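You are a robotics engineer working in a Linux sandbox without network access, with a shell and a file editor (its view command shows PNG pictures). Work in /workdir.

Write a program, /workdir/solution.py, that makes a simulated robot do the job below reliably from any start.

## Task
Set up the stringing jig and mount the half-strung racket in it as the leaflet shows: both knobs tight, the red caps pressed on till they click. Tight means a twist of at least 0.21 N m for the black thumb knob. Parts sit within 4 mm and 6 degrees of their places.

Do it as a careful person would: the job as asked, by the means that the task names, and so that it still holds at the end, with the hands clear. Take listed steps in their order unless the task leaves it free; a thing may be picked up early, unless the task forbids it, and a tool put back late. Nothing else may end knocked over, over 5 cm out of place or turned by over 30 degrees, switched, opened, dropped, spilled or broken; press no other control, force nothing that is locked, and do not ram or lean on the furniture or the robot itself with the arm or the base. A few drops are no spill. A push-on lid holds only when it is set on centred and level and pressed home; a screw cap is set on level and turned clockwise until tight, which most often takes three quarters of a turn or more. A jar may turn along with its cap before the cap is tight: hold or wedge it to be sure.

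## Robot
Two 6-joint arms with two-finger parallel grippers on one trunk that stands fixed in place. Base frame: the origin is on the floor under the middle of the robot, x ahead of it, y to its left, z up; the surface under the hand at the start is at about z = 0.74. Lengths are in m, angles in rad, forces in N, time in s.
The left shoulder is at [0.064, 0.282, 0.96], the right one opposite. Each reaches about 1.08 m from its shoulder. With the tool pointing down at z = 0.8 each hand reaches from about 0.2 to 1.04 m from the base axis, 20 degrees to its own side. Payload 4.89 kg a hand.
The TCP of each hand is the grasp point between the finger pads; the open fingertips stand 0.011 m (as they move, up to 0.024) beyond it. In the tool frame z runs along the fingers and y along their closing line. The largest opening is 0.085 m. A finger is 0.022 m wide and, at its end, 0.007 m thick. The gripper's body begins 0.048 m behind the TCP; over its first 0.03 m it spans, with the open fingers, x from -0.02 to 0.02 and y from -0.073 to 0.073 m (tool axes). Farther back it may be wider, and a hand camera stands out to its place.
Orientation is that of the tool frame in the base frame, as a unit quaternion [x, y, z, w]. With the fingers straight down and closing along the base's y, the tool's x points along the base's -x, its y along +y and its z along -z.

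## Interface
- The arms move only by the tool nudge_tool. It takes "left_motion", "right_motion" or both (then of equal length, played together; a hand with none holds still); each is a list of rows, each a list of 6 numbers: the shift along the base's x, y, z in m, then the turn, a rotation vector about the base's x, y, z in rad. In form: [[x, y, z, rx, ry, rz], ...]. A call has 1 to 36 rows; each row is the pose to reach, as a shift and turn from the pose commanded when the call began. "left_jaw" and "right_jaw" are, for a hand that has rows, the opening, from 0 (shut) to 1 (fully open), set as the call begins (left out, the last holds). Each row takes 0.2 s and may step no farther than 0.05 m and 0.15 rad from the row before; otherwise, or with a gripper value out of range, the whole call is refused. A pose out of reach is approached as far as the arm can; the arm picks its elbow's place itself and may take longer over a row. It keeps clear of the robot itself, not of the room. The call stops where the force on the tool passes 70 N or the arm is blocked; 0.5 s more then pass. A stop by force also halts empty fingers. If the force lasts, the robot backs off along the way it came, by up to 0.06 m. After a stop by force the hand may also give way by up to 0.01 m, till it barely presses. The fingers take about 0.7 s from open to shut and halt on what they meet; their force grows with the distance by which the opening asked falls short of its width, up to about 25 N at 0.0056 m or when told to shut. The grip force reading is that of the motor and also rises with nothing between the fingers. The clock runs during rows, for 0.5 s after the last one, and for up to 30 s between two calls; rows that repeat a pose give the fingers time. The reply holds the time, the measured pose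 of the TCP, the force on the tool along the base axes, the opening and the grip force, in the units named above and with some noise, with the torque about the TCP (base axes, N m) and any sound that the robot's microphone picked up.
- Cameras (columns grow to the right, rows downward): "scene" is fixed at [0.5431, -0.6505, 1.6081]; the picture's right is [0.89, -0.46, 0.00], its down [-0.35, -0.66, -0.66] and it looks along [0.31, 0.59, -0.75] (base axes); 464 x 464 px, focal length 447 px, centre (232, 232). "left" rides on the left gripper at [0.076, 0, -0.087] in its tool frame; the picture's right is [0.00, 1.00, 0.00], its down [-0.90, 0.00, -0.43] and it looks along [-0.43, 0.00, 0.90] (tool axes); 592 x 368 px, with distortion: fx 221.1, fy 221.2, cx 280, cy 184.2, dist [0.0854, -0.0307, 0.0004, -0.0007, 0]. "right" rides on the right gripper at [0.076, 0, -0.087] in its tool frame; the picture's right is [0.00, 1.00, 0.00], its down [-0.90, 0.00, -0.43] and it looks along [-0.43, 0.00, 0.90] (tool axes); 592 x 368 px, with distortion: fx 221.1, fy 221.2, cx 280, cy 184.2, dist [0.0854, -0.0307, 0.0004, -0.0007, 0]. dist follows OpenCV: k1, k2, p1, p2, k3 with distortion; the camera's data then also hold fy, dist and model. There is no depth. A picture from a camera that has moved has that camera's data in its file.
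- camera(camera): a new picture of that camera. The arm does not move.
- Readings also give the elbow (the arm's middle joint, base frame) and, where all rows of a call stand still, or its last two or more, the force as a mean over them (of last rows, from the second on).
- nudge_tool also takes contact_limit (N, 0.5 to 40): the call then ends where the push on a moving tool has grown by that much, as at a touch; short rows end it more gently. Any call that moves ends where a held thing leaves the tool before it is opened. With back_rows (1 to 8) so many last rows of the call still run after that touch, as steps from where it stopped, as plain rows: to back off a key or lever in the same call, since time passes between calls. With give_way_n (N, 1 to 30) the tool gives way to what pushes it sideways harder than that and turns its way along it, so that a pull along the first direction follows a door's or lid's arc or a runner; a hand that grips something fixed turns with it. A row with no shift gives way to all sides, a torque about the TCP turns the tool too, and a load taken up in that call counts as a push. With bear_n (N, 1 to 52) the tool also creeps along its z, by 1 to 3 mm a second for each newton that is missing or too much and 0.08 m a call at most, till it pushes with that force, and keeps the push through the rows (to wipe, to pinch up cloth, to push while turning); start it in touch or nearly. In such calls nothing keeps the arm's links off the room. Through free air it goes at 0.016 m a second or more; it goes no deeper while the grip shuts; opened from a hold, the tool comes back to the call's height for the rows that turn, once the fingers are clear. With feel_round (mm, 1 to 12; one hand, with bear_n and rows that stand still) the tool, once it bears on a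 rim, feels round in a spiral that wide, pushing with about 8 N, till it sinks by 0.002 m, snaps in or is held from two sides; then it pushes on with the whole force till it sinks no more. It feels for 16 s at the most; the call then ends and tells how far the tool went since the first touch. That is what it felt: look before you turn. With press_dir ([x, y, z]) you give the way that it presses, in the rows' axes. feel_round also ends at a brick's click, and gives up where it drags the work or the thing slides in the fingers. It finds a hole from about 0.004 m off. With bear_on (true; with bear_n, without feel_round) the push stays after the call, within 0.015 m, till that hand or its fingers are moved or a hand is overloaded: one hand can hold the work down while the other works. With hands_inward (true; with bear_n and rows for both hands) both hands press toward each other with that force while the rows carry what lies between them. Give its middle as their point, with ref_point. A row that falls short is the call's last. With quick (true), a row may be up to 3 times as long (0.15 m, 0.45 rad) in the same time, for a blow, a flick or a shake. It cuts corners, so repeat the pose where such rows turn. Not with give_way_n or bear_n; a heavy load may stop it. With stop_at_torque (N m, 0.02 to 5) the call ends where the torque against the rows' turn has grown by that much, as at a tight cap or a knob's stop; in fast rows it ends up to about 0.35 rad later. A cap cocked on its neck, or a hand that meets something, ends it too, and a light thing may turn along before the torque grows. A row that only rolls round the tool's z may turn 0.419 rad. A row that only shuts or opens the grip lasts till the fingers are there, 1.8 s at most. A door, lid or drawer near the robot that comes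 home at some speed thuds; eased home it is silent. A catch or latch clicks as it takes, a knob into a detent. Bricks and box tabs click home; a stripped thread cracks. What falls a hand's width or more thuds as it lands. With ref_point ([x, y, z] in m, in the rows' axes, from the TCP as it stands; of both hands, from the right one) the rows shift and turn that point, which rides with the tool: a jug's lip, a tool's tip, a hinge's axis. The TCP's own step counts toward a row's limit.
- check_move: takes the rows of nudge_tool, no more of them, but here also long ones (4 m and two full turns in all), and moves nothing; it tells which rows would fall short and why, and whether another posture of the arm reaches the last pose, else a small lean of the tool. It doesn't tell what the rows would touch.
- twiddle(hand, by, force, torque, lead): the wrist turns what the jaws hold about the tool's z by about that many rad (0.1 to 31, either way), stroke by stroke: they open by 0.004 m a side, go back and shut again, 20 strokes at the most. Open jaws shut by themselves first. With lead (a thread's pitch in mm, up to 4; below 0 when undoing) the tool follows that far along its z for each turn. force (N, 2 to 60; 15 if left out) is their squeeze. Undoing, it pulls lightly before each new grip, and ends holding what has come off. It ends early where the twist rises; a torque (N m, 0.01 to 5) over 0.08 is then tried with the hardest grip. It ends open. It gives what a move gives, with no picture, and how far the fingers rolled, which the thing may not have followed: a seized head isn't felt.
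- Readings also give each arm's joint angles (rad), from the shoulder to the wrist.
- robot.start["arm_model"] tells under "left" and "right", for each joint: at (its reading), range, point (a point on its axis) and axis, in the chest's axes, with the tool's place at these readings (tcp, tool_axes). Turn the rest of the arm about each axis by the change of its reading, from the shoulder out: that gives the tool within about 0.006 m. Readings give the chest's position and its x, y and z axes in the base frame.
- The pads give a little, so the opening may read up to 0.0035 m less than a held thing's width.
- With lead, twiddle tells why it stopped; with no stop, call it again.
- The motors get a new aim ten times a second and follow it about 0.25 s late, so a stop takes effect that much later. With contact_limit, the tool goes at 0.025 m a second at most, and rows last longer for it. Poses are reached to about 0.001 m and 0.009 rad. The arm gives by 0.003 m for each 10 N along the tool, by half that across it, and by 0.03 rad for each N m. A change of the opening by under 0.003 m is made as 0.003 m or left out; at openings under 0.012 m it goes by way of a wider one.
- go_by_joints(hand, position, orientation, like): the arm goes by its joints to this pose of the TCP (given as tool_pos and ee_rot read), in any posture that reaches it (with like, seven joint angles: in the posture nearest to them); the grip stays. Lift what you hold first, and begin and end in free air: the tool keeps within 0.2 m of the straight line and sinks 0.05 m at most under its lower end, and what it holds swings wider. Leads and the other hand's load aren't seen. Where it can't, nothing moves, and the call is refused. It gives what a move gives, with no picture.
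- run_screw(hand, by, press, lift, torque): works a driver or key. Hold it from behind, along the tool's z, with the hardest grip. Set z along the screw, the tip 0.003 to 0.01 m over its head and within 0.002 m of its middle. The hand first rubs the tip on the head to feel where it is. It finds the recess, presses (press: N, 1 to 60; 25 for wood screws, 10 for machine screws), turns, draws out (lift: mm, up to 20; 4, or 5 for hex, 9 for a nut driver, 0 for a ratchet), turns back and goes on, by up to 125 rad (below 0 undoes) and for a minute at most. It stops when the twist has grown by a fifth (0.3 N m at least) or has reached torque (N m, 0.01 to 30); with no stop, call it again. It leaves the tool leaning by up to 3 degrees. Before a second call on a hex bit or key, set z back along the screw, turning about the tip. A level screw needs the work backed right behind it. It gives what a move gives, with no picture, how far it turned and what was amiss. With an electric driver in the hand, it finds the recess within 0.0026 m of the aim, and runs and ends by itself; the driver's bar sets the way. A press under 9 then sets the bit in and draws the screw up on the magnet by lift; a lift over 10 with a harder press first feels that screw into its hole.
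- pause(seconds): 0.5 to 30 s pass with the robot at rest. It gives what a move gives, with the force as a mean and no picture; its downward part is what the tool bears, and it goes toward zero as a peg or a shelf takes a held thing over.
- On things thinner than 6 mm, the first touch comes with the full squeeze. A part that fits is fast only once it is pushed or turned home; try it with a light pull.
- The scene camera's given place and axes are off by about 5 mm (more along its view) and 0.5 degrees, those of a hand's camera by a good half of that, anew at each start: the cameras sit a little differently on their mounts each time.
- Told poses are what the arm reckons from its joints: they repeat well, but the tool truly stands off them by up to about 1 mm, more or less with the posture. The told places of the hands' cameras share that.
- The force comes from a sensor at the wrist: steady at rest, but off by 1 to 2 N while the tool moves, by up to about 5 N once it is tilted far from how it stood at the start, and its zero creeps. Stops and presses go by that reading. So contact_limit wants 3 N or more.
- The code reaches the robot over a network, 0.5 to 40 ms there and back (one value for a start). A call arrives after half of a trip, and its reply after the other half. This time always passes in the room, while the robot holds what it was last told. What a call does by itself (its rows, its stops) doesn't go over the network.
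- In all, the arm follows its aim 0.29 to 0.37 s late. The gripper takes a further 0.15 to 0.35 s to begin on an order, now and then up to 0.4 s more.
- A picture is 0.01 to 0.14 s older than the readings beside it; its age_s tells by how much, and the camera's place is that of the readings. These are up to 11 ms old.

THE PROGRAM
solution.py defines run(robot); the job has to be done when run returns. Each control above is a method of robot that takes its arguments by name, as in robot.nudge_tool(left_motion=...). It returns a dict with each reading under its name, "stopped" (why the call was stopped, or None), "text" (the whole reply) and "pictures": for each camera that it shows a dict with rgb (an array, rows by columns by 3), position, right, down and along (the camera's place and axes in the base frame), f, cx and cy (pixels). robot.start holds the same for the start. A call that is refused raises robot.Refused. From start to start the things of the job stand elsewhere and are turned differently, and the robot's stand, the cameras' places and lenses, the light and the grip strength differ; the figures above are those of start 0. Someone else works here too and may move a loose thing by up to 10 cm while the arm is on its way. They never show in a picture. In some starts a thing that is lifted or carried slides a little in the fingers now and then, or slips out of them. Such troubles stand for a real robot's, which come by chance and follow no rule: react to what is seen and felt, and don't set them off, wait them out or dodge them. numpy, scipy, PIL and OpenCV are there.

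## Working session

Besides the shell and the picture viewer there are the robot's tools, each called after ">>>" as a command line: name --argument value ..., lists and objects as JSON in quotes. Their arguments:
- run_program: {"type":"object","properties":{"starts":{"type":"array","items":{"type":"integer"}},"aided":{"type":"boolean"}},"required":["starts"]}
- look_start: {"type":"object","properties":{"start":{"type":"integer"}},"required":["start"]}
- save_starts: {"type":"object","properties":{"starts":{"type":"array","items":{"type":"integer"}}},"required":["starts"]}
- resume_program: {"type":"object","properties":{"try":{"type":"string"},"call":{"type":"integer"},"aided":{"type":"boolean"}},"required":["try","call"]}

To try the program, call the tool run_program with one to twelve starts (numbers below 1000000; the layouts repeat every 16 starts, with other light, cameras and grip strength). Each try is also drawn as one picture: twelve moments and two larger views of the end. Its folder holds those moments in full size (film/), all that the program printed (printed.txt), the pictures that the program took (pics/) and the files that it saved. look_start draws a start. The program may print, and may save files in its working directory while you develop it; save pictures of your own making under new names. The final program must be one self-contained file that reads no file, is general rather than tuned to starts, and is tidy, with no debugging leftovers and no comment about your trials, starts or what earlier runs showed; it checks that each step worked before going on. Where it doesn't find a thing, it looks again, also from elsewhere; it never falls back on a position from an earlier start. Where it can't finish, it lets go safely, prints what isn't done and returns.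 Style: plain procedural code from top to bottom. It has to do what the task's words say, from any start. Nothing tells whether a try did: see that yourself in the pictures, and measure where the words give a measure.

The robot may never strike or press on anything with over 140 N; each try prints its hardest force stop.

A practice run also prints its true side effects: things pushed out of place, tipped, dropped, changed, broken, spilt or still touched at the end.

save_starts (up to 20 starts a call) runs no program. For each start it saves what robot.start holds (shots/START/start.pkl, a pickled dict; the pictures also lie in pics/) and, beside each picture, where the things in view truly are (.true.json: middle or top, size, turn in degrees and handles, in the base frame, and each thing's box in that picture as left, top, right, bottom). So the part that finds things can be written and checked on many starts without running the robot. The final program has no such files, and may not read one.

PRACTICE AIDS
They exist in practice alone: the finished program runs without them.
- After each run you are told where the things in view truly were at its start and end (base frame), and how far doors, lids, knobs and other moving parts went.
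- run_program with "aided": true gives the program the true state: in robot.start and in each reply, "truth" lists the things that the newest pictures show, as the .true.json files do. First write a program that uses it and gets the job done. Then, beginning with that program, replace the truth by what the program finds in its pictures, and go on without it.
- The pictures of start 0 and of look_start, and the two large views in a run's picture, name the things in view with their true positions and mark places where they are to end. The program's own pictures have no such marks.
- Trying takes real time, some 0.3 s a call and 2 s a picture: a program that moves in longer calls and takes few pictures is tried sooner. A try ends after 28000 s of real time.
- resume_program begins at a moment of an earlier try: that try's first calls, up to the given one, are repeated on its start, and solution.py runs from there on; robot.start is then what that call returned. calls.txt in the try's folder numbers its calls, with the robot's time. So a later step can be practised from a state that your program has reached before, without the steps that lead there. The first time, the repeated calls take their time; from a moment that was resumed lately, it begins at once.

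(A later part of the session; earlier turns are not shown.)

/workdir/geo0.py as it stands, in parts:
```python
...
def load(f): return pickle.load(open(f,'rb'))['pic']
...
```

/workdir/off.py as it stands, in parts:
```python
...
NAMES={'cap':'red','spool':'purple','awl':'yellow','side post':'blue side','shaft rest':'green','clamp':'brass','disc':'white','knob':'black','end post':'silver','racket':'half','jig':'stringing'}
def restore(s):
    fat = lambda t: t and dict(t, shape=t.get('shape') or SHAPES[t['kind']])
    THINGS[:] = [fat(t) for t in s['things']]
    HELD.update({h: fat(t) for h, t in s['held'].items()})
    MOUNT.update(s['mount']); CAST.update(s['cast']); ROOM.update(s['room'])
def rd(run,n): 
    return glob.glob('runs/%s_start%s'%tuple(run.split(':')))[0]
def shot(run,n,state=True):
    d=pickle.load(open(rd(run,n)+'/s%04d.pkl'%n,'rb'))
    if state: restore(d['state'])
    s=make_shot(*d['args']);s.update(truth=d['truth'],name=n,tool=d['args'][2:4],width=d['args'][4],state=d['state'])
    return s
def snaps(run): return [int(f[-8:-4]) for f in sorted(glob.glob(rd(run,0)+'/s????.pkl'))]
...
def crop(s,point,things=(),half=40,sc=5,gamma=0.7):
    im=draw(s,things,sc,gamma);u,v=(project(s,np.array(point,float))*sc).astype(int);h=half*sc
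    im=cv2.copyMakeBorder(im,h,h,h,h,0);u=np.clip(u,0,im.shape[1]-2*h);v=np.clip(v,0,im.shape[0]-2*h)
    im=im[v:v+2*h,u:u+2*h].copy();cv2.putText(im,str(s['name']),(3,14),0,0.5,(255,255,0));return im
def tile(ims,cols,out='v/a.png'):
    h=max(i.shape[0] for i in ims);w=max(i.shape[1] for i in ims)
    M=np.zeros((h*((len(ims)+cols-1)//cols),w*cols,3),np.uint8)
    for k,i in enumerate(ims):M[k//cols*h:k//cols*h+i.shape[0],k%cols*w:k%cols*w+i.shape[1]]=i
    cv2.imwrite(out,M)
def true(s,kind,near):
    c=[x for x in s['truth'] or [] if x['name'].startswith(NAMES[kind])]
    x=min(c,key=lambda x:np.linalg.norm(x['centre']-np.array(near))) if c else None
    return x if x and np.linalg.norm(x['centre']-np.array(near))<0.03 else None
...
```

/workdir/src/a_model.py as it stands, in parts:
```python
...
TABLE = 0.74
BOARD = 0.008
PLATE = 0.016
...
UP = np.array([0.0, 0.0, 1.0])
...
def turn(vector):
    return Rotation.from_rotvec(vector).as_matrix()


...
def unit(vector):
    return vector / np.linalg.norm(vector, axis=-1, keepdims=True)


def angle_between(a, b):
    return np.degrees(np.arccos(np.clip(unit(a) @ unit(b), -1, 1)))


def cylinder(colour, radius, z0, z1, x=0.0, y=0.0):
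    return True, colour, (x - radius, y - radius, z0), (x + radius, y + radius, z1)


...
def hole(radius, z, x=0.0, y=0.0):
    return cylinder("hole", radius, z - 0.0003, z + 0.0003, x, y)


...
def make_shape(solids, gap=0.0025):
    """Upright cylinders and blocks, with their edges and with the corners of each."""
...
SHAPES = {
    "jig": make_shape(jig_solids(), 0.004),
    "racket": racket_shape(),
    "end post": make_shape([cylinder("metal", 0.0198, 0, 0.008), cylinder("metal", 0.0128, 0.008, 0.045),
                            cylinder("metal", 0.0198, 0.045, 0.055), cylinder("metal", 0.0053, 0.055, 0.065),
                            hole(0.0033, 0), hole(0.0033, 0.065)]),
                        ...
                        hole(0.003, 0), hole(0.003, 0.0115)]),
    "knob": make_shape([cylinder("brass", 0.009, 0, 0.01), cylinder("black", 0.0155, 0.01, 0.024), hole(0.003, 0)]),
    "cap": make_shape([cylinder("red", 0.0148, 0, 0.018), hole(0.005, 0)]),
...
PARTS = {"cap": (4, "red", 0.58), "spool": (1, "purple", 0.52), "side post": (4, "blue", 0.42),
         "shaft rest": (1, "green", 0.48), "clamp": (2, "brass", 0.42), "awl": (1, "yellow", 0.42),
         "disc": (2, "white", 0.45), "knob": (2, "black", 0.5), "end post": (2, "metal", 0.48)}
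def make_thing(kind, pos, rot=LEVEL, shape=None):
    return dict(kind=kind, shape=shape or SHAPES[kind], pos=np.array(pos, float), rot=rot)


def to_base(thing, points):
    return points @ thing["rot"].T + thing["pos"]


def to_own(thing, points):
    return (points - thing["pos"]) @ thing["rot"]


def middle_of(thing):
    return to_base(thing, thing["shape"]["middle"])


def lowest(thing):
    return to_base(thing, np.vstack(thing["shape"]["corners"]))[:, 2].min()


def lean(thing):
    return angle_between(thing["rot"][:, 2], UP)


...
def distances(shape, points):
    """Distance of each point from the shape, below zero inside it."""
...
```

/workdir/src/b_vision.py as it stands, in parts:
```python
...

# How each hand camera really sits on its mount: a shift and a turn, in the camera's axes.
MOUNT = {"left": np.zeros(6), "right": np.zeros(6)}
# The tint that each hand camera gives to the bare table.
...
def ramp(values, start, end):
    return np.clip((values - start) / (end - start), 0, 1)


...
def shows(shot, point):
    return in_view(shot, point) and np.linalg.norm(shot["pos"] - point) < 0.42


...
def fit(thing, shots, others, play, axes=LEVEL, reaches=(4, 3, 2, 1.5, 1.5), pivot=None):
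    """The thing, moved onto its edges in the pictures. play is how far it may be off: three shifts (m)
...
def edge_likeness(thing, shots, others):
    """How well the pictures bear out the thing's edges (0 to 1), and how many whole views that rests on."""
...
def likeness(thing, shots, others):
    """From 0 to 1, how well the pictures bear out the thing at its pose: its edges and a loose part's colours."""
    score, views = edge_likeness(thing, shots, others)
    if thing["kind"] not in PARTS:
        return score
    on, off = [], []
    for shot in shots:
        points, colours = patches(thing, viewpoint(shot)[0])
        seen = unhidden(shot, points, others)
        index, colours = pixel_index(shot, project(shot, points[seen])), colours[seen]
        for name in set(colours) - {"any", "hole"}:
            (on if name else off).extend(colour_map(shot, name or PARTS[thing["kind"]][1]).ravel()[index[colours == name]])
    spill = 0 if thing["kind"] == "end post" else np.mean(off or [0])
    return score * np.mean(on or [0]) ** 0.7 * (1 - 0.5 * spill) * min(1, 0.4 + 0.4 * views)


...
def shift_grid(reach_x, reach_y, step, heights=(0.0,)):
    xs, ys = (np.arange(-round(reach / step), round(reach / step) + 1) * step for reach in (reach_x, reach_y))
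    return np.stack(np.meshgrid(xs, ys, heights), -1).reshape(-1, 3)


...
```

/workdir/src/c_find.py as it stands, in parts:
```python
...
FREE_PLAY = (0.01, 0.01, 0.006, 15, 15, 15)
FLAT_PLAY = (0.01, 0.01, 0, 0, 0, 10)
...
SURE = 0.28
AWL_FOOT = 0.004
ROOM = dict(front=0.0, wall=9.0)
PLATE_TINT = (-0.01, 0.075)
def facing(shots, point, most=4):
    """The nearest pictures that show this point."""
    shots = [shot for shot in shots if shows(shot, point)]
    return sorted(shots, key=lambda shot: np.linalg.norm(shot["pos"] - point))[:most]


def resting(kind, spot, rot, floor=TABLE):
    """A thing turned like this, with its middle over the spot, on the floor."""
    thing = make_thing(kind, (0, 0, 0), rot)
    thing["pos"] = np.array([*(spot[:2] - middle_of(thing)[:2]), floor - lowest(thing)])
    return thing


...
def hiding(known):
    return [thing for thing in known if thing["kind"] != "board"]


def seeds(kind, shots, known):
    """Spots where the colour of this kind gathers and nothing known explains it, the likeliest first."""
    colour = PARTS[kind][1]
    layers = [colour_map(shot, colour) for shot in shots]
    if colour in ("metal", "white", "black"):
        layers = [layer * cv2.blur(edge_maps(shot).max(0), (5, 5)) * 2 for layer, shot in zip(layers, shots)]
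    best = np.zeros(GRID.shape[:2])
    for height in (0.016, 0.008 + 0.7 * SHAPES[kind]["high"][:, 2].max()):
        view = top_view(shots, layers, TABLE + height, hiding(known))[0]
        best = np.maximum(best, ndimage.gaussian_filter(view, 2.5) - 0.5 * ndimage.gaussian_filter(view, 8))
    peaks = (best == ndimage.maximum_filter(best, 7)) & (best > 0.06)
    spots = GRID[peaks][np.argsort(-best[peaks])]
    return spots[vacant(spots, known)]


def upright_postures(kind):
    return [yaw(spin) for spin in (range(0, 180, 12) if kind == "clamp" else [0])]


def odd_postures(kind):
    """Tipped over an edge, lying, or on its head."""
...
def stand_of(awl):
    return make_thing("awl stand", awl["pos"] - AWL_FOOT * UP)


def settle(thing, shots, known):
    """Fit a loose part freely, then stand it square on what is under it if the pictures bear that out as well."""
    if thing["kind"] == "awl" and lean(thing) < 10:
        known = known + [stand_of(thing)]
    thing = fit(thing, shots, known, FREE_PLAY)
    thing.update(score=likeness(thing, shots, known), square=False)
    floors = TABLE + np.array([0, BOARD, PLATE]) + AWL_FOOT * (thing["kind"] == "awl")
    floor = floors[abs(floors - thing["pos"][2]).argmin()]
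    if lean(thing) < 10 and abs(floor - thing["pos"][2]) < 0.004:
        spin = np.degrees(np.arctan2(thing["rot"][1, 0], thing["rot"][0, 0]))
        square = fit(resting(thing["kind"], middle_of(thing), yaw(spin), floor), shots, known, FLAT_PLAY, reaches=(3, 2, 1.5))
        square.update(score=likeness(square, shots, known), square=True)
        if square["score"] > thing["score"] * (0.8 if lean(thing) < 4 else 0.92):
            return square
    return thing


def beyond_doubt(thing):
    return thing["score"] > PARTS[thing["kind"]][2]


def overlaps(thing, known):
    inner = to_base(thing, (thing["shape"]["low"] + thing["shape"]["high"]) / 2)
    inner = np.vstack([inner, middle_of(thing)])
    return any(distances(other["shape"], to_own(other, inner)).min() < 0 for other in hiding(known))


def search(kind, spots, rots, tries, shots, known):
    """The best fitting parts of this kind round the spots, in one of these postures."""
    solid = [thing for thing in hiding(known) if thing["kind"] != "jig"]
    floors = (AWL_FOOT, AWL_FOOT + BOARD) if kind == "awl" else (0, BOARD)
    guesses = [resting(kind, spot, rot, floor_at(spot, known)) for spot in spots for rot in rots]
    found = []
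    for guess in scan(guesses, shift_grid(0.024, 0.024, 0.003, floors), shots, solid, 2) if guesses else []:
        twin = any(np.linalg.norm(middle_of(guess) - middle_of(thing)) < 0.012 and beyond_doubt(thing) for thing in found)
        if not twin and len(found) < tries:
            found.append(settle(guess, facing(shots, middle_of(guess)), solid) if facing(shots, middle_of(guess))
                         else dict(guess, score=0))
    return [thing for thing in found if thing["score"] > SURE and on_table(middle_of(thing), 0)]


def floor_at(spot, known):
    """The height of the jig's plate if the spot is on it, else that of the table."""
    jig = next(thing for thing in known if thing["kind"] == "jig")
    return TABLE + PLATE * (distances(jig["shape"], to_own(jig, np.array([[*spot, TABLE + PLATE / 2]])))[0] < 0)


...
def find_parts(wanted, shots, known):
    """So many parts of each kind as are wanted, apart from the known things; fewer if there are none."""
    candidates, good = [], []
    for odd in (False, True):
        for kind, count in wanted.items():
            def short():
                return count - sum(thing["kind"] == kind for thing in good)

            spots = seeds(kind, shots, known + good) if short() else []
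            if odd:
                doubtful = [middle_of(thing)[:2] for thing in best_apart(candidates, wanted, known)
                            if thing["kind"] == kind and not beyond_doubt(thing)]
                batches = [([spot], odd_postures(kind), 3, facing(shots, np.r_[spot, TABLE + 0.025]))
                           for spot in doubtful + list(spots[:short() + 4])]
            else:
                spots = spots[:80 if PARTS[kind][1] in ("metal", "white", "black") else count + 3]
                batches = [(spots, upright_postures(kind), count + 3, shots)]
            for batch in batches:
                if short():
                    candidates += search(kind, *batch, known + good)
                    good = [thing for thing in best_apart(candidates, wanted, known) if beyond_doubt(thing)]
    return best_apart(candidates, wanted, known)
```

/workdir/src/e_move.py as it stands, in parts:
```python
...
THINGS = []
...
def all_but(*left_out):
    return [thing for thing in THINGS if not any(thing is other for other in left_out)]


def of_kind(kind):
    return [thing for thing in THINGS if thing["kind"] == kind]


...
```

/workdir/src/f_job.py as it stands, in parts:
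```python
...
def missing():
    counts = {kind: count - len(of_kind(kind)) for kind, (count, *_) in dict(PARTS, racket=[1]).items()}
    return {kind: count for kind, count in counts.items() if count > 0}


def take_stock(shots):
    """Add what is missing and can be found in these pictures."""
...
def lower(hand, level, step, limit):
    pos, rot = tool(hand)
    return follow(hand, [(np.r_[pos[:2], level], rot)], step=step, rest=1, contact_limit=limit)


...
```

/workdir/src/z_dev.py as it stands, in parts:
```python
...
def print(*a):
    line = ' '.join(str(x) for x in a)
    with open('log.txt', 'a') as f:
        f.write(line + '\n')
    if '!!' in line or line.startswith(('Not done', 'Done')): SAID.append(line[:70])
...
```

View /workdir/v/a.png

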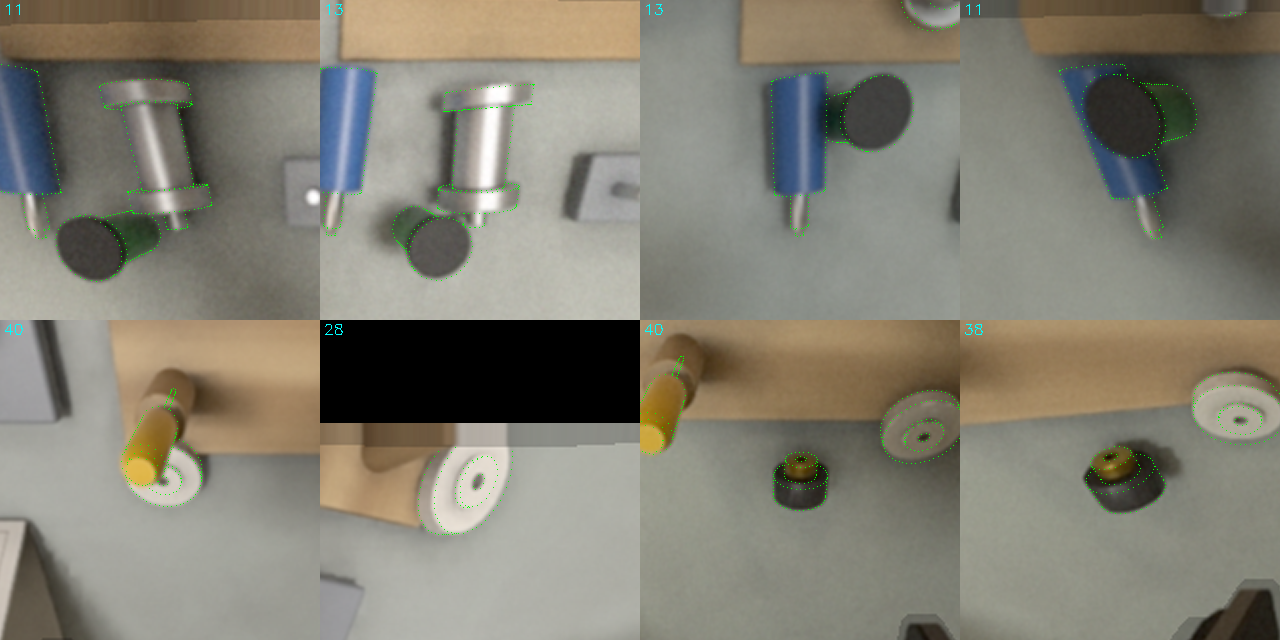

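```bash
cd /workdir && f=runs/009_start18/printed.txt; grep -n "^STEP" $f | cut -c1-110; awk '/^STEP 2 /,/^STEP 3 /' $f | cut -c1-230; awk '/^STEP 13 /,/^STEP 15 /' $f | grep -v miss | cut -c1-420 | tail -48
```

```text
62:STEP 0 ('end post', 0.0, 0.111, 0.016) after call 40, 246s (moves 96, cam 44)
103:STEP 1 ('end post', 0.0, -0.111, 0.016) after call 60, 364s (moves 195, cam 58)
147:STEP 2 ('side post', 0.0921, 0.075, 0.016) after call 81, 446s (moves 263, cam 70)
231:STEP 3 ('side post', 0.0921, -0.0713, 0.016) after call 125, 714s (moves 470, cam 98)
274:STEP 4 ('side post', -0.0921, 0.075, 0.016) after call 146, 820s (moves 558, cam 110)
316:STEP 5 ('side post', -0.0921, -0.0713, 0.016) after call 166, 900s (moves 620, cam 123)
359:STEP 6 ('shaft rest', 0.0, -0.285, 0.016) after call 187, 982s (moves 688, cam 135)
436:STEP 7 ('clamp', -0.022, 0.035, 0.016) after call 226, 1108s (moves 779, cam 163)
480:STEP 8 ('clamp', 0.022, -0.035, 0.016) after call 247, 1188s (moves 845, cam 174)
531:STEP 9 ('racket', 0, 0, 0.076) after call 273, 1417s (moves 1061, cam 185)
575:STEP 10 ('disc', 0.0, -0.111, 0.081) after call 294, 1471s (moves 1104, cam 194)
619:STEP 11 ('disc', 0.0, 0.111, 0.081) after call 316, 1561s (moves 1179, cam 205)
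661:STEP 12 ('knob', 0.0, -0.111, 0.093) after call 336, 1626s (moves 1233, cam 214)
747:STEP 13 ('knob', 0.0, 0.111, 0.093) after call 379, 2303s (moves 1875, cam 233)
811:STEP 14 ('cap', 0.0921, 0.075, 0.081) after call 411, 3068s (moves 2625, cam 245)
856:STEP 15 ('cap', 0.0921, -0.0713, 0.081) after call 433, 3169s (moves 2713, cam 254)
905:STEP 16 ('cap', -0.0921, 0.075, 0.081) after call 457, 3286s (moves 2818, cam 264)
988:STEP 17 ('cap', -0.0921, -0.0713, 0.081) after call 500, 3457s (moves 2961, cam 282)
1036:STEP 18 ('awl', 0.062, 0.172, 0.02) after call 523, 3571s (moves 3064, cam 290)
1083:STEP 19 ('spool', -0.062, 0.172, 0.016) after call 546, 3769s (moves 3251, cam 299)
STEP 2 ('side post', 0.0921, 0.075, 0.016) after call 81, 446s (moves 263, cam 70)
PICK side post at [ 0.7074 -0.207   0.7876] lean 0 by left tilt 15 cost 0.7 to ('side post', 0.0921, 0.075, 0.016)
  #82 t209 nudge r n18  -> [ 0.4197 -0.3595  1.0593] w0.0499 F[-0.3  0.   0. ] T[ 0.   -0.05 -0.01] 
       miss [-0.3  0.5 -0.7] [-0.11  0.34 -0.11]
  #83 t214 nudge l n21 {'left_jaw': 1.0} -> [ 0.6954 -0.1963  0.9364] w0.0850 F[ 0.3  0.8 -0.1] T[-0.1   0.06  0.  ] 
       miss [-0.   0.6 -0.4] [ 0.11 -0.22 -0.18]
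  #84 snap left
  #85 t218 nudge l n17 {'left_jaw': 1.0} -> [ 0.708  -0.2054  0.9076] w0.0850 F[-0.1  0.7  0. ] T[-0.09 -0.01  0.01] 
       miss [0.3 0.2 0.3] [-0.    0.03  0.26]
  #86 snap left
  #87 t220 nudge l n5 {'left_jaw': 0.424} -> [ 0.7086 -0.2046  0.8633] w0.0363 F[0.2 0.4 0.4] T[-0.04  0.04  0.02] 
       miss [-0.1  0.2  0. ] [-0.01 -0.04 -0.22]
  #88 snap left
  #89 t222 nudge l n2  -> [ 0.7085 -0.2045  0.8634] w0.0363 F[0.2 0.5 0.4] T[-0.05  0.05  0.01] 
       miss [-0.4  0.3  0.1] [-0.01 -0.04 -0.21]
  #90 t226 nudge l n18 {'contact_limit': 5} -> [ 0.7084 -0.2052  0.8004] w0.0363 F[0.1 1.  0.6] T[-0.11  0.02  0.01] 
       miss [-0.5 -0.4 -0.5] [-0.    0.03  0.27]
  #91 t228 nudge l n4 {'left_jaw': 0.0} -> [ 0.7084 -0.2052  0.8005] w0.0277 F[0.2 0.8 1. ] T[-0.11  0.01  0.01] 
 picked score 0.44 err [ 0.6 -0.2  0.6] tilt 0.0/0
  #92 t230 nudge l n6  -> [ 0.7091 -0.2053  0.8908] w0.0000 F[ 0.4  0.9 -0.7] T[-0.14  0.07 -0.02] stopped in row 5 (left hand): the held thing left the tool
!! HUNT {'side post': 1} [ 0.7091 -0.2053  0.8908]
  #93 t231 nudge l n1  -> [ 0.7089 -0.2053  0.9075] w0.0000 F[ 0.   0.8 -0.1] T[-0.1   0.01  0.  ] 
       miss [-0.2  0.   0.2] [0. 0. 0.]
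  #94 t236 nudge l n23  -> [0.4201 0.3599 1.0598] w0.0000 F[ 0.  -0.2  0.1] T[ 0.05 -0.01  0.01] 
       miss [ 0.1 -0.1 -0.2] [ 0.    0.   -0.23]
  #95 t239 nudge r n12 {'right_jaw': 1.0} -> [ 0.6487 -0.2651  0.9201] w0.0850 F[-1.2  0.2 -0.3] T[-0.04 -0.18  0.  ] 
       miss [-0.4  0.2  0.1] [-0.07  0.15 -0.13]
  #96 snap right
  #97 t244 nudge r n17 {'right_jaw': 1.0} -> [ 0.7597 -0.2657  0.9204] w0.0850 F[-1.3  0.3  0.4] T[-0.06 -0.21 -0.01] 
       miss [ 0.6 -0.4  0.4] [0.14 0.29 0.24]
  #98 snap right
  #99 t248 nudge r n18 {'right_jaw': 1.0} -> [ 0.7589 -0.1453  0.9192] w0.0850 F[-0.9 -0.2  0.4] T[ 0.03 -0.15 -0.02] 
       miss [-0.2  0.  -0.8] [-0.18  0.19 -0.24]
  #100 snap right
  #101 t252 nudge r n16 {'right_jaw': 1.0} -> [ 0.649  -0.1447  0.9202] w0.0850 F[ 0.5  0.2 -0.1] T[-0.02  0.06 -0.01] 
       miss [-0.1  0.6  0.2] [ 0.37 -0.35 -0.01]
  #102 snap right
   after hunt {}
 !! NOT PLACED
PICK side post at [ 0.7061 -0.2049  0.7877] lean 0 by left tilt 15 cost 0.7 to ('side post', 0.0921, 0.075, 0.016)
  #103 t269 nudge r n12  -> [ 0.4197 -0.3601  1.0597] w0.0850 F[0.1 0.4 0.6] T[-0.06  0.01 -0.01] 
       miss [-0.3 -0.1 -0.3] [-0.11  0.34  0.11]
  #104 t274 nudge l n21 {'left_jaw': 1.0} -> [ 0.6943 -0.1947  0.9368] w0.0850 F[0.2 0.4 0.1] T[-0.05  0.05  0.  ] 
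       miss [ 0.2  0.1 -0. ] [ 0.22 -0.11  0.3 ]
  #105 snap left
  #106 t278 nudge l n17 {'left_jaw': 1.0} -> [ 0.706  -0.2035  0.9069] w0.0850 F[0.1 0.7 0.5] T[-0.06  0.02  0.  ] 
       miss [-0.3  0.  -0.4] [ 0.25  0.2  -0.1 ]
  #107 snap left
  #108 t280 nudge l n5 {'left_jaw': 0.424} -> [ 0.7074 -0.2032  0.8636] w0.0363 F[0.6 0.5 0.7] T[-0.02  0.08 -0.01] 
       miss [-0.   0.3  0.3] [-0.27 -0.08 -0.13]
  #109 snap left
  #110 t281 nudge l n2  -> [ 0.7075 -0.2034  0.8637] w0.0363 F[0.8 0.8 0.3] T[-0.11  0.12 -0.01] 
       miss [ 0.  -0.   0.4] [ 0.08  0.06 -0.06]
  #111 t286 nudge l n18 {'contact_limit': 5} -> [ 0.7078 -0.2032  0.8006] w0.0363 F[0.  0.8 0.7] T[-0.08  0.    0.02] 
       miss [ 0.3  0.2 -0.3] [ 0.08  0.06 -0.06]
  #112 t288 nudge l n4 {'left_jaw': 0.0} -> [ 0.7079 -0.2032  0.8007] w0.0277 F[0.1 1.1 0.5] T[-0.14  0.    0.01] 
 picked score 0.46 err [1.3 0.2 0.6] tilt 0.0/0
  #113 t290 nudge l n7  -> [ 0.7075 -0.2036  0.9203] w0.0273 F[ 0.3  0.9 -1. ] T[-0.12  0.03 -0.01] 
       miss [-0.4 -0.4 -0.4] [0. 0. 0.]
  #114 t296 nudge l n26  -> [0.9476 0.1111 0.9209] w0.0273 F[-0.2  0.  -0.9] T[ 0.02 -0.02  0.01] 
       miss [0.  0.1 0.2] [ 0.27 -0.45 -0.18]
  #115 snap left
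   load moved [ 1.1  0.  -0.1] mm [ 0.1  1.5 -0. ] deg like 0.42 err [ 0.3 -0.1  1.7] tilt 1.1/0
   jig moved [1. 0.] mm at [0.8582 0.0355 0.74  ]
  #116 t299 nudge l n8  -> [0.9484 0.1107 0.8327] w0.0273 F[ 0.5  0.2 -0.7] T[-0.01  0.08  0.01] 
       miss [ 0.1 -0.2  0.2] [-0.02  0.13 -0.11]
  #117 snap left
   load moved [ 0.4 -0.2  0. ] mm [ 0.1  0.5 -0. ] deg like 0.42 err [0.2 0.3 2.4] tilt 0.6/1
   jig moved [-1.5 -0.6] mm at [0.8568 0.0349 0.74  ]
  #118 t300 nudge l n4  -> [0.9467 0.1104 0.8314] w0.0273 F[ 0.8  0.3 -0.1] T[-0.01  0.17  0.  ] 
       miss [-0.1 -0.  -0.3] [-0.21  0.3   0.1 ]
  #119 t302 nudge l n7 {'contact_limit': 4} -> [0.9465 0.1104 0.8308] w0.0273 F[0.8 0.5 1. ] T[-0.02  0.11 -0.01] stopped in row 4 (left hand): TOUCH
  #120 t307 nudge l n3 {'bear_n': 9, 'feel_round': 3, 'press_dir': [0, 0, -1]} -> [0.9483 0.1112 0.8107] w0.0273 F[ 0.6 -0.5  2.1] T[0.08 0.1  0.04] stopped in row 3 (left hand): it sank and bears again, or is held from two sides
     | the left tool went since the first touch: [0.0019, 0.0006, -0.0199]
  #121 t308 nudge l n3 {'contact_limit': 7} -> [0.9484 0.1112 0.8107] w0.0273 F[ 0.7 -0.3  1.8] T[0.06 0.07 0.03] stopped in row 3 (left hand): TOUCH
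  #122 t316 nudge l n3 {'bear_n': 9, 'feel_round': 3, 'press_dir': [0, 0, -1]} -> [0.9474 0.1115 0.811 ] w0.0273 F[ 2.5 -0.7  1.2] T[0.1  0.17 0.01] stopped in row 3 (left hand): it sank and bears again, or is held from two sides
     | the left tool went since the first touch: [-0.0008, 0.0007, 0.0002]
left to go [0.0006 0.0011 0.0023]
  #123 t318 nudge l n4 {'left_jaw': 0.439} -> [0.9475 0.1115 0.811 ] w0.0374 F[ 1.3 -0.1  0.8] T[0.05 0.21 0.  ] 
  #124 t320 nudge l n7  -> [0.9476 0.1115 0.9082] w0.0374 F[ 0.6  0.2 -0.4] T[-0.01  0.07 -0.01] 
       miss [ 0.1  0.  -0.4] [0. 0. 0.]
  #125 snap left
seen 0.45709024251829283 [0.0023 0.0006 0.0003] 0.0
 placed
STEP 3 ('side post', 0.0921, -0.0713, 0.016) after call 125, 714s (moves 470, cam 98)
left to go [0.0001 0.0003 0.0032]
  #406 t1114 twidd l n0 {'hand': 'left', 'by': 12, 'force': 20, 'torque': 0.3, 'lead': 1.0} -> [0.8587 0.1467 0.8634] w0.0476 F[0.1 0.  0.6] T[0.01 0.02 0.  ] 
     | fingers rolled: 12.008 / strokes: 5
  #407 t1170 twidd l n0 {'hand': 'left', 'by': 12, 'force': 20, 'torque': 0.3, 'lead': 1.0} -> [0.8587 0.1468 0.8613] w0.0472 F[ 0.4 -0.1  0.7] T[0.04 0.05 0.  ] 
     | fingers rolled: 12.008 / strokes: 5
  #408 t1227 twidd l n0 {'hand': 'left', 'by': 12, 'force': 20, 'torque': 0.3, 'lead': 1.0} -> [0.8587 0.1464 0.8598] w0.0472 F[ 0.2 -0.6  0.5] T[0.11 0.03 0.01] 
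     | fingers rolled: 12.008 / strokes: 5
left to go [ 0.0012 -0.0002 -0.0021]
  #409 t1229 nudge l n4 {'left_jaw': 0.673} -> [0.8587 0.1463 0.8598] w0.0573 F[-0.1 -0.6  0.7] T[ 0.1  -0.01  0.01] 
  #410 t1230 nudge l n4  -> [0.8587 0.1463 0.8987] w0.0573 F[ 0.4 -0.4  0.3] T[0.07 0.06 0.  ] 
  #411 snap left
seen 0.5045541251107207 [ 0.0004 -0.0029 -0.0022] 8.542535889808812
 placed
STEP 14 ('cap', 0.0921, 0.075, 0.081) after call 411, 3068s (moves 2625, cam 245)
PICK cap at [0.8552 0.4324 0.7571] lean 0 by left tilt 15 cost 0.7 to ('cap', 0.0921, 0.075, 0.081)
  #412 t1236 nudge l n11 {'left_jaw': 1.0} -> [0.8545 0.4324 0.9125] w0.0850 F[ 0.6 -0.3  1.1] T[0.06 0.08 0.02] 
  #413 snap left
  #414 t1240 nudge l n16 {'left_jaw': 1.0} -> [0.8544 0.4323 0.9077] w0.0850 F[ 0.9 -0.5  0.9] T[0.09 0.17 0.04] 
  #415 snap left
  #416 t1242 nudge l n6 {'left_jaw': 0.447} -> [0.8541 0.4326 0.8022] w0.0382 F[ 1.1 -0.2  0.8] T[0.05 0.18 0.05] 
  #417 snap left
  #418 t1243 nudge l n2  -> [0.8541 0.4326 0.8024] w0.0382 F[ 1.  -0.3  0.9] T[0.06 0.17 0.04] 
  #419 t1246 nudge l n9 {'contact_limit': 5} -> [0.8527 0.432  0.777 ] w0.0382 F[ 0.9 -0.1  1.3] T[0.02 0.17 0.04] 
  #420 t1248 nudge l n4 {'left_jaw': 0.0} -> [0.8533 0.4325 0.777 ] w0.0296 F[ 1.  -0.2  1. ] T[0.05 0.18 0.03] 
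 picked score 0.73 
  #421 t1250 nudge l n7  -> [0.853  0.4323 0.9068] w0.0296 F[ 0.7 -0.2  0.5] T[0.06 0.13 0.03] 
  #422 t1253 nudge l n12  -> [0.9484 0.1112 0.9076] w0.0296 F[0.8 0.5 1. ] T[-0.01  0.15 -0.01] 
  #423 snap left
   load moved [-0.2  0.1 -0. ] mm [ 0.1 -0.2 -0. ] deg like 0.50 
   jig moved [0.6 0.4] mm at [0.8587 0.0358 0.74  ]
  #424 t1255 nudge l n5  -> [0.95   0.1123 0.8679] w0.0296 F[1.1 0.  0.9] T[ 0.05  0.17 -0.01] 
  #425 snap left
   load moved [-0.3  0.1 -0.1] mm [ 0.   0.1 -0. ] deg like 0.56 
   jig moved [-1.2 -0.1] mm at [0.8577 0.0356 0.74  ]
  #426 t1257 nudge l n4  -> [0.9484 0.1115 0.8659] w0.0296 F[1.5 0.3 0.9] T[ 0.02  0.23 -0.01] 
  #427 t1259 nudge l n7 {'contact_limit': 4} -> [0.9485 0.1117 0.8576] w0.0296 F[ 0.6 -0.4  1.5] T[0.13 0.11 0.02] 
  #428 t1260 nudge l n5 {'contact_limit': 7} -> [0.9485 0.1116 0.8511] w0.0296 F[1.1 0.3 2.7] T[ 0.01  0.17 -0.02] stopped in row 5 (left hand): TOUCH
left to go [ 0.0005 -0.0003  0.0017]
  #429 t1265 nudge l n17 {'contact_limit': 25} -> [0.9491 0.1118 0.8483] w0.0296 F[-1.2  0.1 19.3] T[-0.01  0.17 -0.03] 
     | heard: snap
left to go [ 0.0011 -0.0001 -0.0011]
  #430 t1266 nudge l n4 {'contact_limit': 25} -> [0.9491 0.1118 0.8483] w0.0296 F[ 0.3 -0.1 12.9] T[-0.04  0.08 -0.01] 
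  #431 t1268 nudge l n4 {'left_jaw': 0.466} -> [0.9491 0.1118 0.8483] w0.0398 F[1. 0. 1.] T[0.05 0.17 0.  ] 
  #432 t1270 nudge l n5  -> [0.9483 0.1123 0.8992] w0.0398 F[1.  0.  0.5] T[ 0.02  0.15 -0.01] 
  #433 snap left
seen 0.6229005409169037 [ 0.0023 -0.0006 -0.0023] 0.4869627106346577
 placed
STEP 15 ('cap', 0.0921, -0.0713, 0.081) after call 433, 3169s (moves 2713, cam 254)
```

```bash
cd /workdir && python - <<'E'
import re
def sub(f,a,b):
    s=open(f).read();assert s.count(a)==1,(f,a,s.count(a));open(f,'w').write(s.replace(a,b))
sub('src/a_model.py','''    "knob": make_shape([cylinder("brass", 0.009, 0, 0.01), cylinder("black", 0.0155, 0.01, 0.024), hole(0.003, 0)]),''',
'''    "knob": make_shape([cylinder("brass", 0.0087, 0.001, 0.0075), cylinder("black", 0.0153, 0.0075, 0.024),
                        hole(0.003, 0.001)]),''')
s=open('src/c_find.py').read()
a=s.index('def settle(');b=s.index('def beyond_doubt')
s=s[:a]+'''def squared(thing):
    """The thing standing or lying flat on what is under it, if it nearly does so already."""
    kind, tip = thing["kind"], 0
    if lean(thing) > 45 and kind != "clamp":
        tip = 87 if kind == "shaft rest" else 90
    floors = TABLE + np.array([0, BOARD, PLATE]) + AWL_FOOT * (kind == "awl" and not tip)
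    floor = floors[abs(floors - lowest(thing)).argmin()]
    if abs(lean(thing) - tip) > 12 or abs(floor - lowest(thing)) > 0.005:
        return None
    rot = turn(unit(np.cross(thing["rot"][:, 2], UP) + 1e-9) * np.radians(lean(thing) - tip)) @ thing["rot"]
    return dict(thing, **resting(kind, middle_of(thing), rot, floor), square=True)


def with_stand(thing, known):
    """What may hide this thing: the known things, and round an upright awl its own stand."""
    if thing["kind"] != "awl" or lean(thing) > 12:
        return known
    return [other for other in known if other["kind"] != "awl stand"] + [stand_of(thing)]


def settle(thing, shots, known):
    """Fit a loose part freely, then set it square on what is under it if the pictures bear that out as well."""
    known = with_stand(thing, known)
    thing = fit(thing, shots, known, FREE_PLAY)
    thing.update(score=likeness(thing, shots, known) * (0.75 if lean(thing) > 135 else 0.92), square=False)
    square = squared(thing)
    if square is None:
        return thing
    close = angle_between(square["rot"][:, 2], thing["rot"][:, 2]) < 4 or thing["kind"] == "awl"
    square = fit(square, shots, known, FLAT_PLAY, reaches=(3, 2, 1.5))
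    square["score"] = likeness(square, shots, known)
    return square if square["score"] > thing["score"] * (0.85 if close else 1) else thing


'''+s[b:]
open('src/c_find.py','w').write(s)
sub('src/b_vision.py','''    spill = 0 if thing["kind"] == "end post" else np.mean(off or [0])
    return score * np.mean(on or [0]) ** 0.7 * (1 - 0.5 * spill) * min(1, 0.4 + 0.4 * views)''',
'''    spill = 0 if thing["kind"] == "end post" else np.mean(off or [0])
    heed = 0.7 if PARTS[thing["kind"]][1] in GREYS else 0.45
    return score * np.mean(on or [0]) ** heed * (1 - 0.5 * spill) * min(1, 0.4 + 0.4 * views)''')
sub('src/b_vision.py','''
# How each hand camera really''','''GREYS = ("metal", "white", "black")

# How each hand camera really''')
sub('src/c_find.py','if colour in ("metal", "white", "black"):','if colour in GREYS:')
sub('src/c_find.py','PARTS[kind][1] in ("metal", "white", "black") else','PARTS[kind][1] in GREYS else')
E
cat > t11.py <<'E'
from off import *
# redo the survey offline from saved shots and report
for a in sys.argv[1:]:
    d=rd(a,0);st=pickle.load(open(d+'/cp00.pkl','rb'));restore(st)
    S=[shot(a,n,False) for n in snaps(a) if 2<n<=st['calls']]
    t0=time.time()
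    THINGS[:]=[t for t in THINGS if t['kind'] in('jig','leaflet','board','cloth')]
    take_stock(S)
    st2=dict(st,things=[{k:v for k,v in t.items() if k!='shape' or v is not SHAPES.get(t['kind'])} for t in THINGS])
    pickle.dump(st2,open(d+'/cp00.pkl','wb'))
    truth=S[0]['truth'];out=[]
    for t in THINGS:
        if t['kind'] in PARTS:
            c=[x for x in truth or [] if x['name'].startswith(NAMES[t['kind']])]
            x=min(c,key=lambda x:np.linalg.norm(x['centre']-middle_of(t))) if c else None
            e=np.linalg.norm(x['centre']-middle_of(t)) if x else 1
            bad=(len(c)==PARTS[t['kind']][0] or e<0.02) and (e>0.003 or abs(x['tilt']-min(lean(t),180-lean(t)))>5)
            if bad or not beyond_doubt(t) or lean(t)>40 or not t['square'] and lean(t)<8:
                out.append('%s%s s%.0f%s l%.0f%s'%('BAD ' if bad else '',t['kind'],100*t['score'],'q'*t['square'],lean(t),' e%.0f t%d'%(e*1000,x['tilt']) if bad else ''))
    print(a,'%.0fs'%(time.time()-t0),missing() or '',' | '.join(out),flush=True)
E
(timeout 570 python t11.py 010:16 009:17 009:18 009:19 010:20 009:21 010:22 010:23 > v/d1.txt 2>&1 & timeout 570 python t11.py 010:24 010:25 010:26 010:27 010:28 010:29 010:30 010:31 > v/d2.txt 2>&1; wait; cat v/d1.txt v/d2.txt)
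```

```text
010:16 64s  side post s62q l90 | end post s50q l90 | end post s48q l0
009:17 48s  
009:18 47s  
009:19 59s  spool s75 l1 | BAD awl s39q l0 e9 t0
010:20 46s  spool s75 l1 | knob s66 l4 | side post s66q l90 | side post s57q l90
009:21 60s  cap s75 l1 | BAD awl s40 l1 e5 t0 | BAD disc s38 l179 e4 t0
010:22 58s  shaft rest s67q l87 | disc s40 l14
010:23 62s  shaft rest s67q l87 | cap s56 l25 | knob s45q l90
010:24 50s  BAD awl s43q l0 e9 t0
010:25 50s  shaft rest s71q l87
010:26 54s  side post s62q l90 | knob s55q l90
010:27 57s  clamp s42 l15
010:28 45s  knob s57q l90
010:29 49s  
010:30 110s  knob s59q l90 | cap s56q l0 | side post s52q l90 | end post s46q l0 | end post s43q l0 | clamp s41q l0 | clamp s40q l0 | side post s40q l0 | BAD side post s36q l0 e3 t0 | side post s34q l0
010:31 46s  knob s55q l90
```

```bash
cd /workdir && cat > t10.py <<'E'
from off import *
import json
print([[(round(x['centre'][2],4),x['tilt']) for x in shot(a,5)['truth'] if 'awl' in x['name']] for a in '010:16 009:17 009:18 009:19 010:20 009:21 010:22 010:23 010:24 010:25 010:26 010:27 010:28 010:29 010:30 010:31'.split()])
ims=[]
for a,kind in (('009:19','awl'),('010:24','awl'),('009:21','disc')):
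    st=pickle.load(open(rd(a,0)+'/cp00.pkl','rb'))
    S=[shot(a,n,False) for n in snaps(a) if 2<n<=st['calls']];restore(st)
    t=min(of_kind(kind),key=lambda t:t['score']);pt=middle_of(t);print(pt,true(S[0],kind,pt))
    for s in facing(S,np.array(pt),4): ims.append(crop(s,pt,[t],half=50,sc=3))
tile(ims,4)
E
python t10.py
```

```text
[[(0.801, 0)], [(0.801, 0)], [(0.801, 0)], [(0.801, 0)], [(0.801, 0)], [(0.801, 0)], [(0.801, 0)], [(0.801, 0)], [(0.801, 0)], [(0.801, 0)], [(0.801, 0)], [(0.801, 0)], [(0.801, 0)], [(0.801, 0)], [(0.801, 0)], [(0.801, 0)]]
[0.9592 0.3032 0.793 ] {'name': 'yellow setting awl', 'centre': [0.955, 0.305, 0.801], 'size': [0.015, 0.015, 0.098], 'yaw': -90.0, 'tilt': 0, 'foot_top_z': [0.752, 0.85]}
[0.982  0.3123 0.793 ] {'name': 'yellow setting awl', 'centre': [0.977, 0.312, 0.801], 'size': [0.015, 0.015, 0.098], 'yaw': -87.0, 'tilt': 0, 'foot_top_z': [0.752, 0.85]}
[1.0715 0.546  0.7422] {'name': 'white clamp disc', 'centre': [1.073, 0.548, 0.746], 'size': [0.042, 0.042, 0.012], 'yaw': 123.0, 'tilt': 0, 'foot_top_z': [0.74, 0.752]}
```

View /workdir/v/a.png

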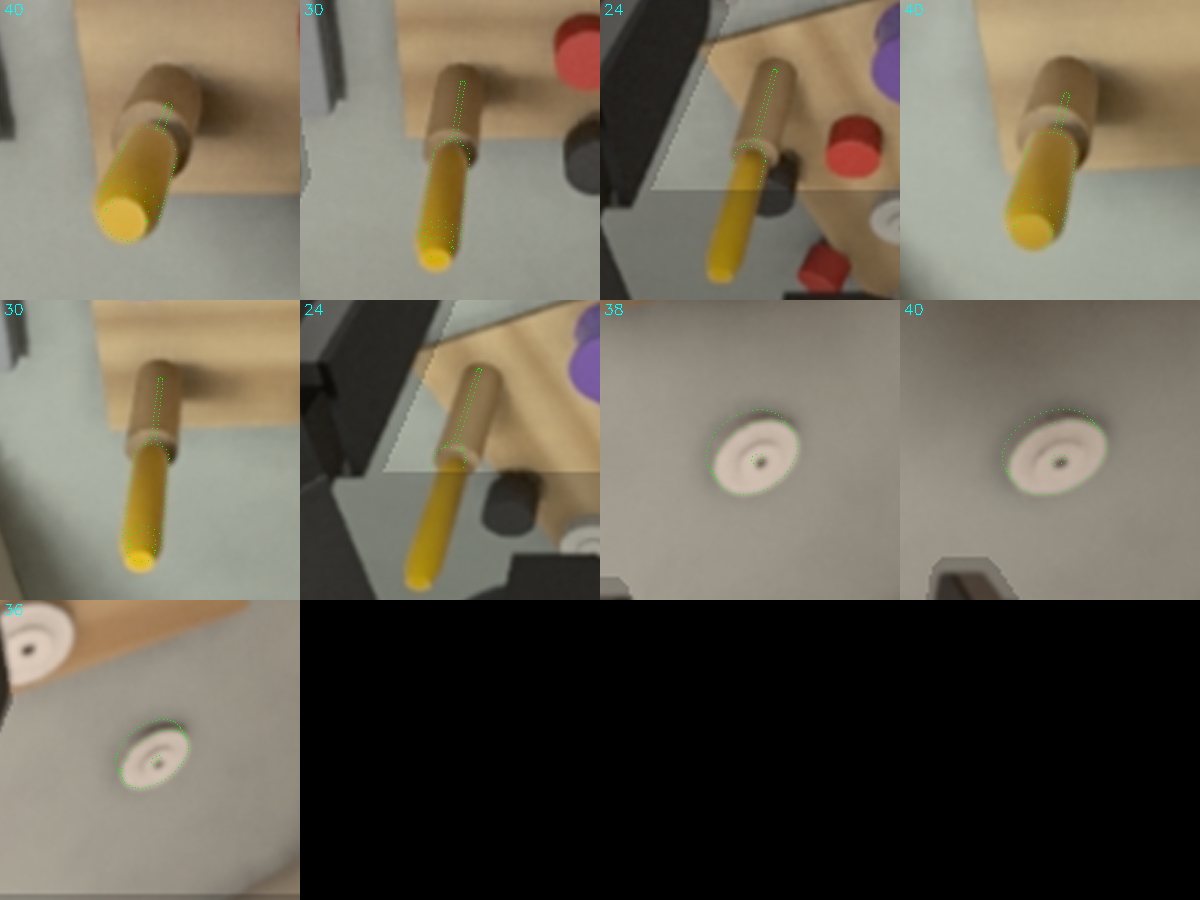

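```bash
cd /workdir && cat > ed.py <<'E'
def sub(f,a,b):
    f='src/'+f+'.py';s=open(f).read();assert s.count(a)==1,(f,a,s.count(a));open(f,'w').write(s.replace(a,b))
def between(f,a,b,new):
    f='src/'+f+'.py';s=open(f).read();i=s.index(a);j=s.index(b,i+1) if b else len(s);open(f,'w').write(s[:i]+new+s[j:])
E
python - <<'E'
from ed import *
sub('c_find','AWL_FOOT = 0.004\n','AWL_TIP = TABLE + BOARD + 0.004\n')
sub('c_find','''make_thing("awl stand", awl["pos"] - AWL_FOOT * UP)''','''make_thing("awl stand", (*awl["pos"][:2], TABLE + BOARD))''')
between('c_find','def squared(','def with_stand','''def squared(thing):
    """The thing standing or lying flat on what is under it, if it nearly does so already."""
    kind, bottom = thing["kind"], lowest(thing)
    tips = np.array([0, 180] if kind == "clamp" else [0, 87 if kind == "shaft rest" else 90, 180])
    tip = tips[abs(tips - lean(thing)).argmin()]
    floors = TABLE + np.array([0, BOARD, PLATE])
    floor, slack = (AWL_TIP, 0.012) if kind == "awl" and not tip else (floors[abs(floors - bottom).argmin()], 0.006)
    if abs(lean(thing) - tip) > 12 or abs(floor - bottom) > slack:
        return None
    rot = turn(unit(np.cross(thing["rot"][:, 2], UP) + 1e-9) * np.radians(lean(thing) - tip)) @ thing["rot"]
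    return dict(thing, **resting(kind, middle_of(thing), rot, floor), square=True)


''')
between('c_find','def settle(','def beyond_doubt','''def scored(thing, shots, known):
    """The thing with its likeness as its score, less for a posture that is unlikely."""
    odds = (1 if thing["square"] else 0.92) * (0.75 if lean(thing) > 135 else 1)
    return dict(thing, score=odds * likeness(thing, shots, known) * ramp(lowest(thing), TABLE - 0.012, TABLE - 0.002))


def settle(thing, shots, known):
    """Fit a loose part freely, then set it square on what is under it if the pictures bear that out as well."""
    known = with_stand(thing, known)
    thing = scored(dict(fit(thing, shots, known, FREE_PLAY), square=False), shots, known)
    square = squared(thing)
    if square is None:
        return thing
    close = angle_between(square["rot"][:, 2], thing["rot"][:, 2]) < 4
    square = scored(fit(square, shots, known, FLAT_PLAY), shots, known)
    return square if square["score"] > thing["score"] * (0.7 if thing["kind"] == "awl" else 0.85 if close else 1) else thing


''')
sub('c_find','''    floors = (AWL_FOOT, AWL_FOOT + BOARD) if kind == "awl" else (0, BOARD)
    guesses = [resting(kind, spot, rot, floor_at(spot, known)) for spot in spots for rot in rots]
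''','''    guesses = [resting(kind, spot, rot, AWL_TIP if kind == "awl" and rot[2, 2] > 0.5 else floor_at(spot, known))
               for spot in spots for rot in rots]
''')
sub('c_find','shift_grid(0.024, 0.024, 0.003, floors)','shift_grid(0.024, 0.024, 0.003, (0, BOARD))')
sub('c_find','''                batches = [([spot], odd_postures(kind), 3, facing(shots, np.r_[spot, TABLE + 0.025]))
                           for spot in doubtful + list(spots[:short() + 4])]''','''                batches = [([spot], rots, tries, facing(shots, np.r_[spot, TABLE + 0.025]))
                           for spot in doubtful + list(spots[:short() + 4])
                           for rots, tries in ((upright_postures(kind), 1), (odd_postures(kind), 3))]''')
E
(timeout 570 python t11.py 010:16 009:17 009:18 009:19 010:20 009:21 010:22 010:23 > v/d1.txt 2>&1 & timeout 570 python t11.py 010:24 010:25 010:26 010:27 010:28 010:29 010:30 010:31 > v/d2.txt 2>&1; wait; cat v/d1.txt v/d2.txt)
```

```text
010:16 68s  side post s62q l90 | end post s50q l90 | end post s48q l0
009:17 44s  
009:18 44s  
009:19 50s  spool s75 l1
010:20 52s  spool s75 l1 | side post s66q l90 | side post s58q l90
009:21 57s  cap s75 l1 | BAD disc s36 l14 e3 t0
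010:22 65s  shaft rest s67q l87 | disc s40 l14
010:23 71s  shaft rest s67q l87 | cap s56 l25 | knob s45q l90
010:24 51s  
010:25 46s  shaft rest s70q l87
010:26 51s  side post s62q l90 | knob s55q l90
010:27 65s  clamp s42 l15
010:28 50s  knob s57q l90
010:29 55s  
010:30 142s  knob s59q l90 | cap s56q l0 | side post s52q l90 | BAD disc s49 l18 e1 t23 | end post s47q l0 | end post s43q l0 | clamp s40q l0 | clamp s39q l0 | side post s39q l0 | BAD side post s36q l0 e3 t0 | side post s34q l0
010:31 53s  knob s55q l90
```

```bash
cd /workdir && python - <<'E'
from ed import *
between('c_find','def with_stand(','def beyond_doubt','''def hiding_for(thing, known):
    """What may hide this thing: the known things, and round an upright awl its own stand."""
    if thing["kind"] != "awl" or lean(thing) > 12:
        return hiding(known)
    return [other for other in hiding(known) if other["kind"] != "awl stand"] + [stand_of(thing)]


def scored(thing, shots, known):
    """The thing with its likeness as its score, less for a posture that is unlikely."""
    odds = (0.75 if lean(thing) > 135 else 1) * ramp(lowest(thing), TABLE - 0.012, TABLE - 0.002)
    if not thing["square"]:
        points = to_base(thing, thing["shape"]["points"])
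        propped = any(distances(other["shape"], to_own(other, points)).min() < 0.006 for other in known)
        odds *= 0.92 if propped else 0.75
    return dict(thing, score=odds * likeness(thing, shots, hiding_for(thing, known)))


def settle(thing, shots, known):
    """Fit a loose part freely, then set it square on what is under it if the pictures bear that out as well."""
    thing = scored(dict(fit(thing, shots, hiding_for(thing, known), FREE_PLAY), square=False), shots, known)
    square = squared(thing)
    if square is None:
        return thing
    share = 0.7 if thing["kind"] == "awl" else 0.85 if angle_between(square["rot"][:, 2], thing["rot"][:, 2]) < 4 else 1
    square = scored(fit(square, shots, hiding_for(square, known), FLAT_PLAY), shots, known)
    return square if square["score"] > share * thing["score"] else thing


''')
sub('c_find','facing(shots, middle_of(guess)), solid) if','facing(shots, middle_of(guess)), known) if')
E
(timeout 570 python t11.py 009:21 010:22 010:23 010:27 > v/d1.txt 2>&1 & timeout 570 python t11.py 010:30 009:19 > v/d2.txt 2>&1; wait; cat v/d1.txt v/d2.txt)
cat > t12.py <<'E'
from off import *
import re
# edge likeness of the picked thing in the high and low pictures, and of the same thing at empty places
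rng=np.random.default_rng(0);R={}
for r in ['009:17','009:18','009:19','009:21']:
    L=open(rd(r,0)+'/printed.txt').read().splitlines();seq=None
    for l in L:
        if l.startswith('PICK'): m=re.match(r'PICK (.*) at \[(.*?)\]',l);kind=m.group(1);pt=np.array(m.group(2).split(),float);seq=[]
        if seq is not None and 'snap' in l and '#' in l: seq.append(int(re.search(r'#(\d+)',l).group(1)))
        if l.startswith(' picked') and len(seq)==3 and kind!='racket':
            lo=shot(r,seq[2]);hi=shot(r,seq[1],False)
            t=min(of_kind(kind),key=lambda t:np.linalg.norm(middle_of(t)-pt));K=hiding_for(t,all_but(t))
            row=[edge_likeness(fit(t,[s],K,FLAT_PLAY),[s],K)[0] for s in(hi,lo)]+[likeness(fit(t,[s],K,FLAT_PLAY),[s],K) for s in(hi,lo)]
            fs=[]
            for k in range(3):
                a=rng.uniform(0,6.28);f=dict(t,pos=t['pos']+0.06*np.array([np.cos(a),np.sin(a),0]))
                if not overlaps(f,THINGS) and shows(hi,middle_of(f)):
                    K=hiding(THINGS);f=fit(f,[hi],K,FLAT_PLAY);e,v=edge_likeness(f,[hi],K)
                    if v>0.5: fs.append((e,likeness(f,[hi],K)))
            R.setdefault(kind,[]).append(row+list(np.max(fs or [(0,0)],0)))
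        if 'picked' in l.lower(): seq=None
for k,v in R.items(): v=np.array(v);print(k,len(v),'min edge hi/lo, like hi/lo',v.min(0)[:4].round(2),'median',np.median(v,0)[:4].round(2),'false max',v.max(0)[4:].round(2))
E
python t12.py
```

```text
009:21 59s  cap s75 l1 | BAD disc s35q l180 e6 t0
010:22 68s  shaft rest s67q l87 | disc s40 l14
010:23 74s  shaft rest s67q l87 | cap s56 l25 | knob s45q l90
010:27 64s  clamp s42 l15
010:30 148s  knob s59q l90 | cap s56q l0 | side post s52q l90 | BAD disc s49 l18 e1 t23 | end post s47q l0 | end post s43q l0 | clamp s40q l0 | clamp s39q l0 | side post s39q l0 | BAD side post s36q l0 e3 t0 | side post s34q l0
009:19 53s  spool s75 l1
end post 8 min edge hi/lo, like hi/lo [0.56 0.53 0.45 0.43] median [0.68 0.68 0.54 0.55] false max [0.11 0.09]
side post 17 min edge hi/lo, like hi/lo [0.63 0.58 0.43 0.38] median [0.8  0.75 0.51 0.49] false max [0.19 0.06]
shaft rest 4 min edge hi/lo, like hi/lo [0.84 0.8  0.6  0.55] median [0.88 0.83 0.63 0.6 ] false max [0.09 0.03]
clamp 7 min edge hi/lo, like hi/lo [0.57 0.49 0.38 0.38] median [0.69 0.64 0.51 0.46] false max [0.24 0.02]
disc 6 min edge hi/lo, like hi/lo [0.72 0.61 0.53 0.24] median [0.76 0.63 0.57 0.32] false max [0.18 0.04]
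knob 13 min edge hi/lo, like hi/lo [0.63 0.51 0.39 0.35] median [0.71 0.61 0.46 0.39] false max [0.24 0.1 ]
cap 15 min edge hi/lo, like hi/lo [0.79 0.59 0.6  0.44] median [0.89 0.72 0.68 0.53] false max [0.2  0.02]
awl 4 min edge hi/lo, like hi/lo [0.52 0.56 0.32 0.35] median [0.54 0.59 0.35 0.36] false max [0.13 0.  ]
spool 4 min edge hi/lo, like hi/lo [0.78 0.55 0.6  0.42] median [0.85 0.64 0.65 0.49] false max [0.12 0.  ]
```

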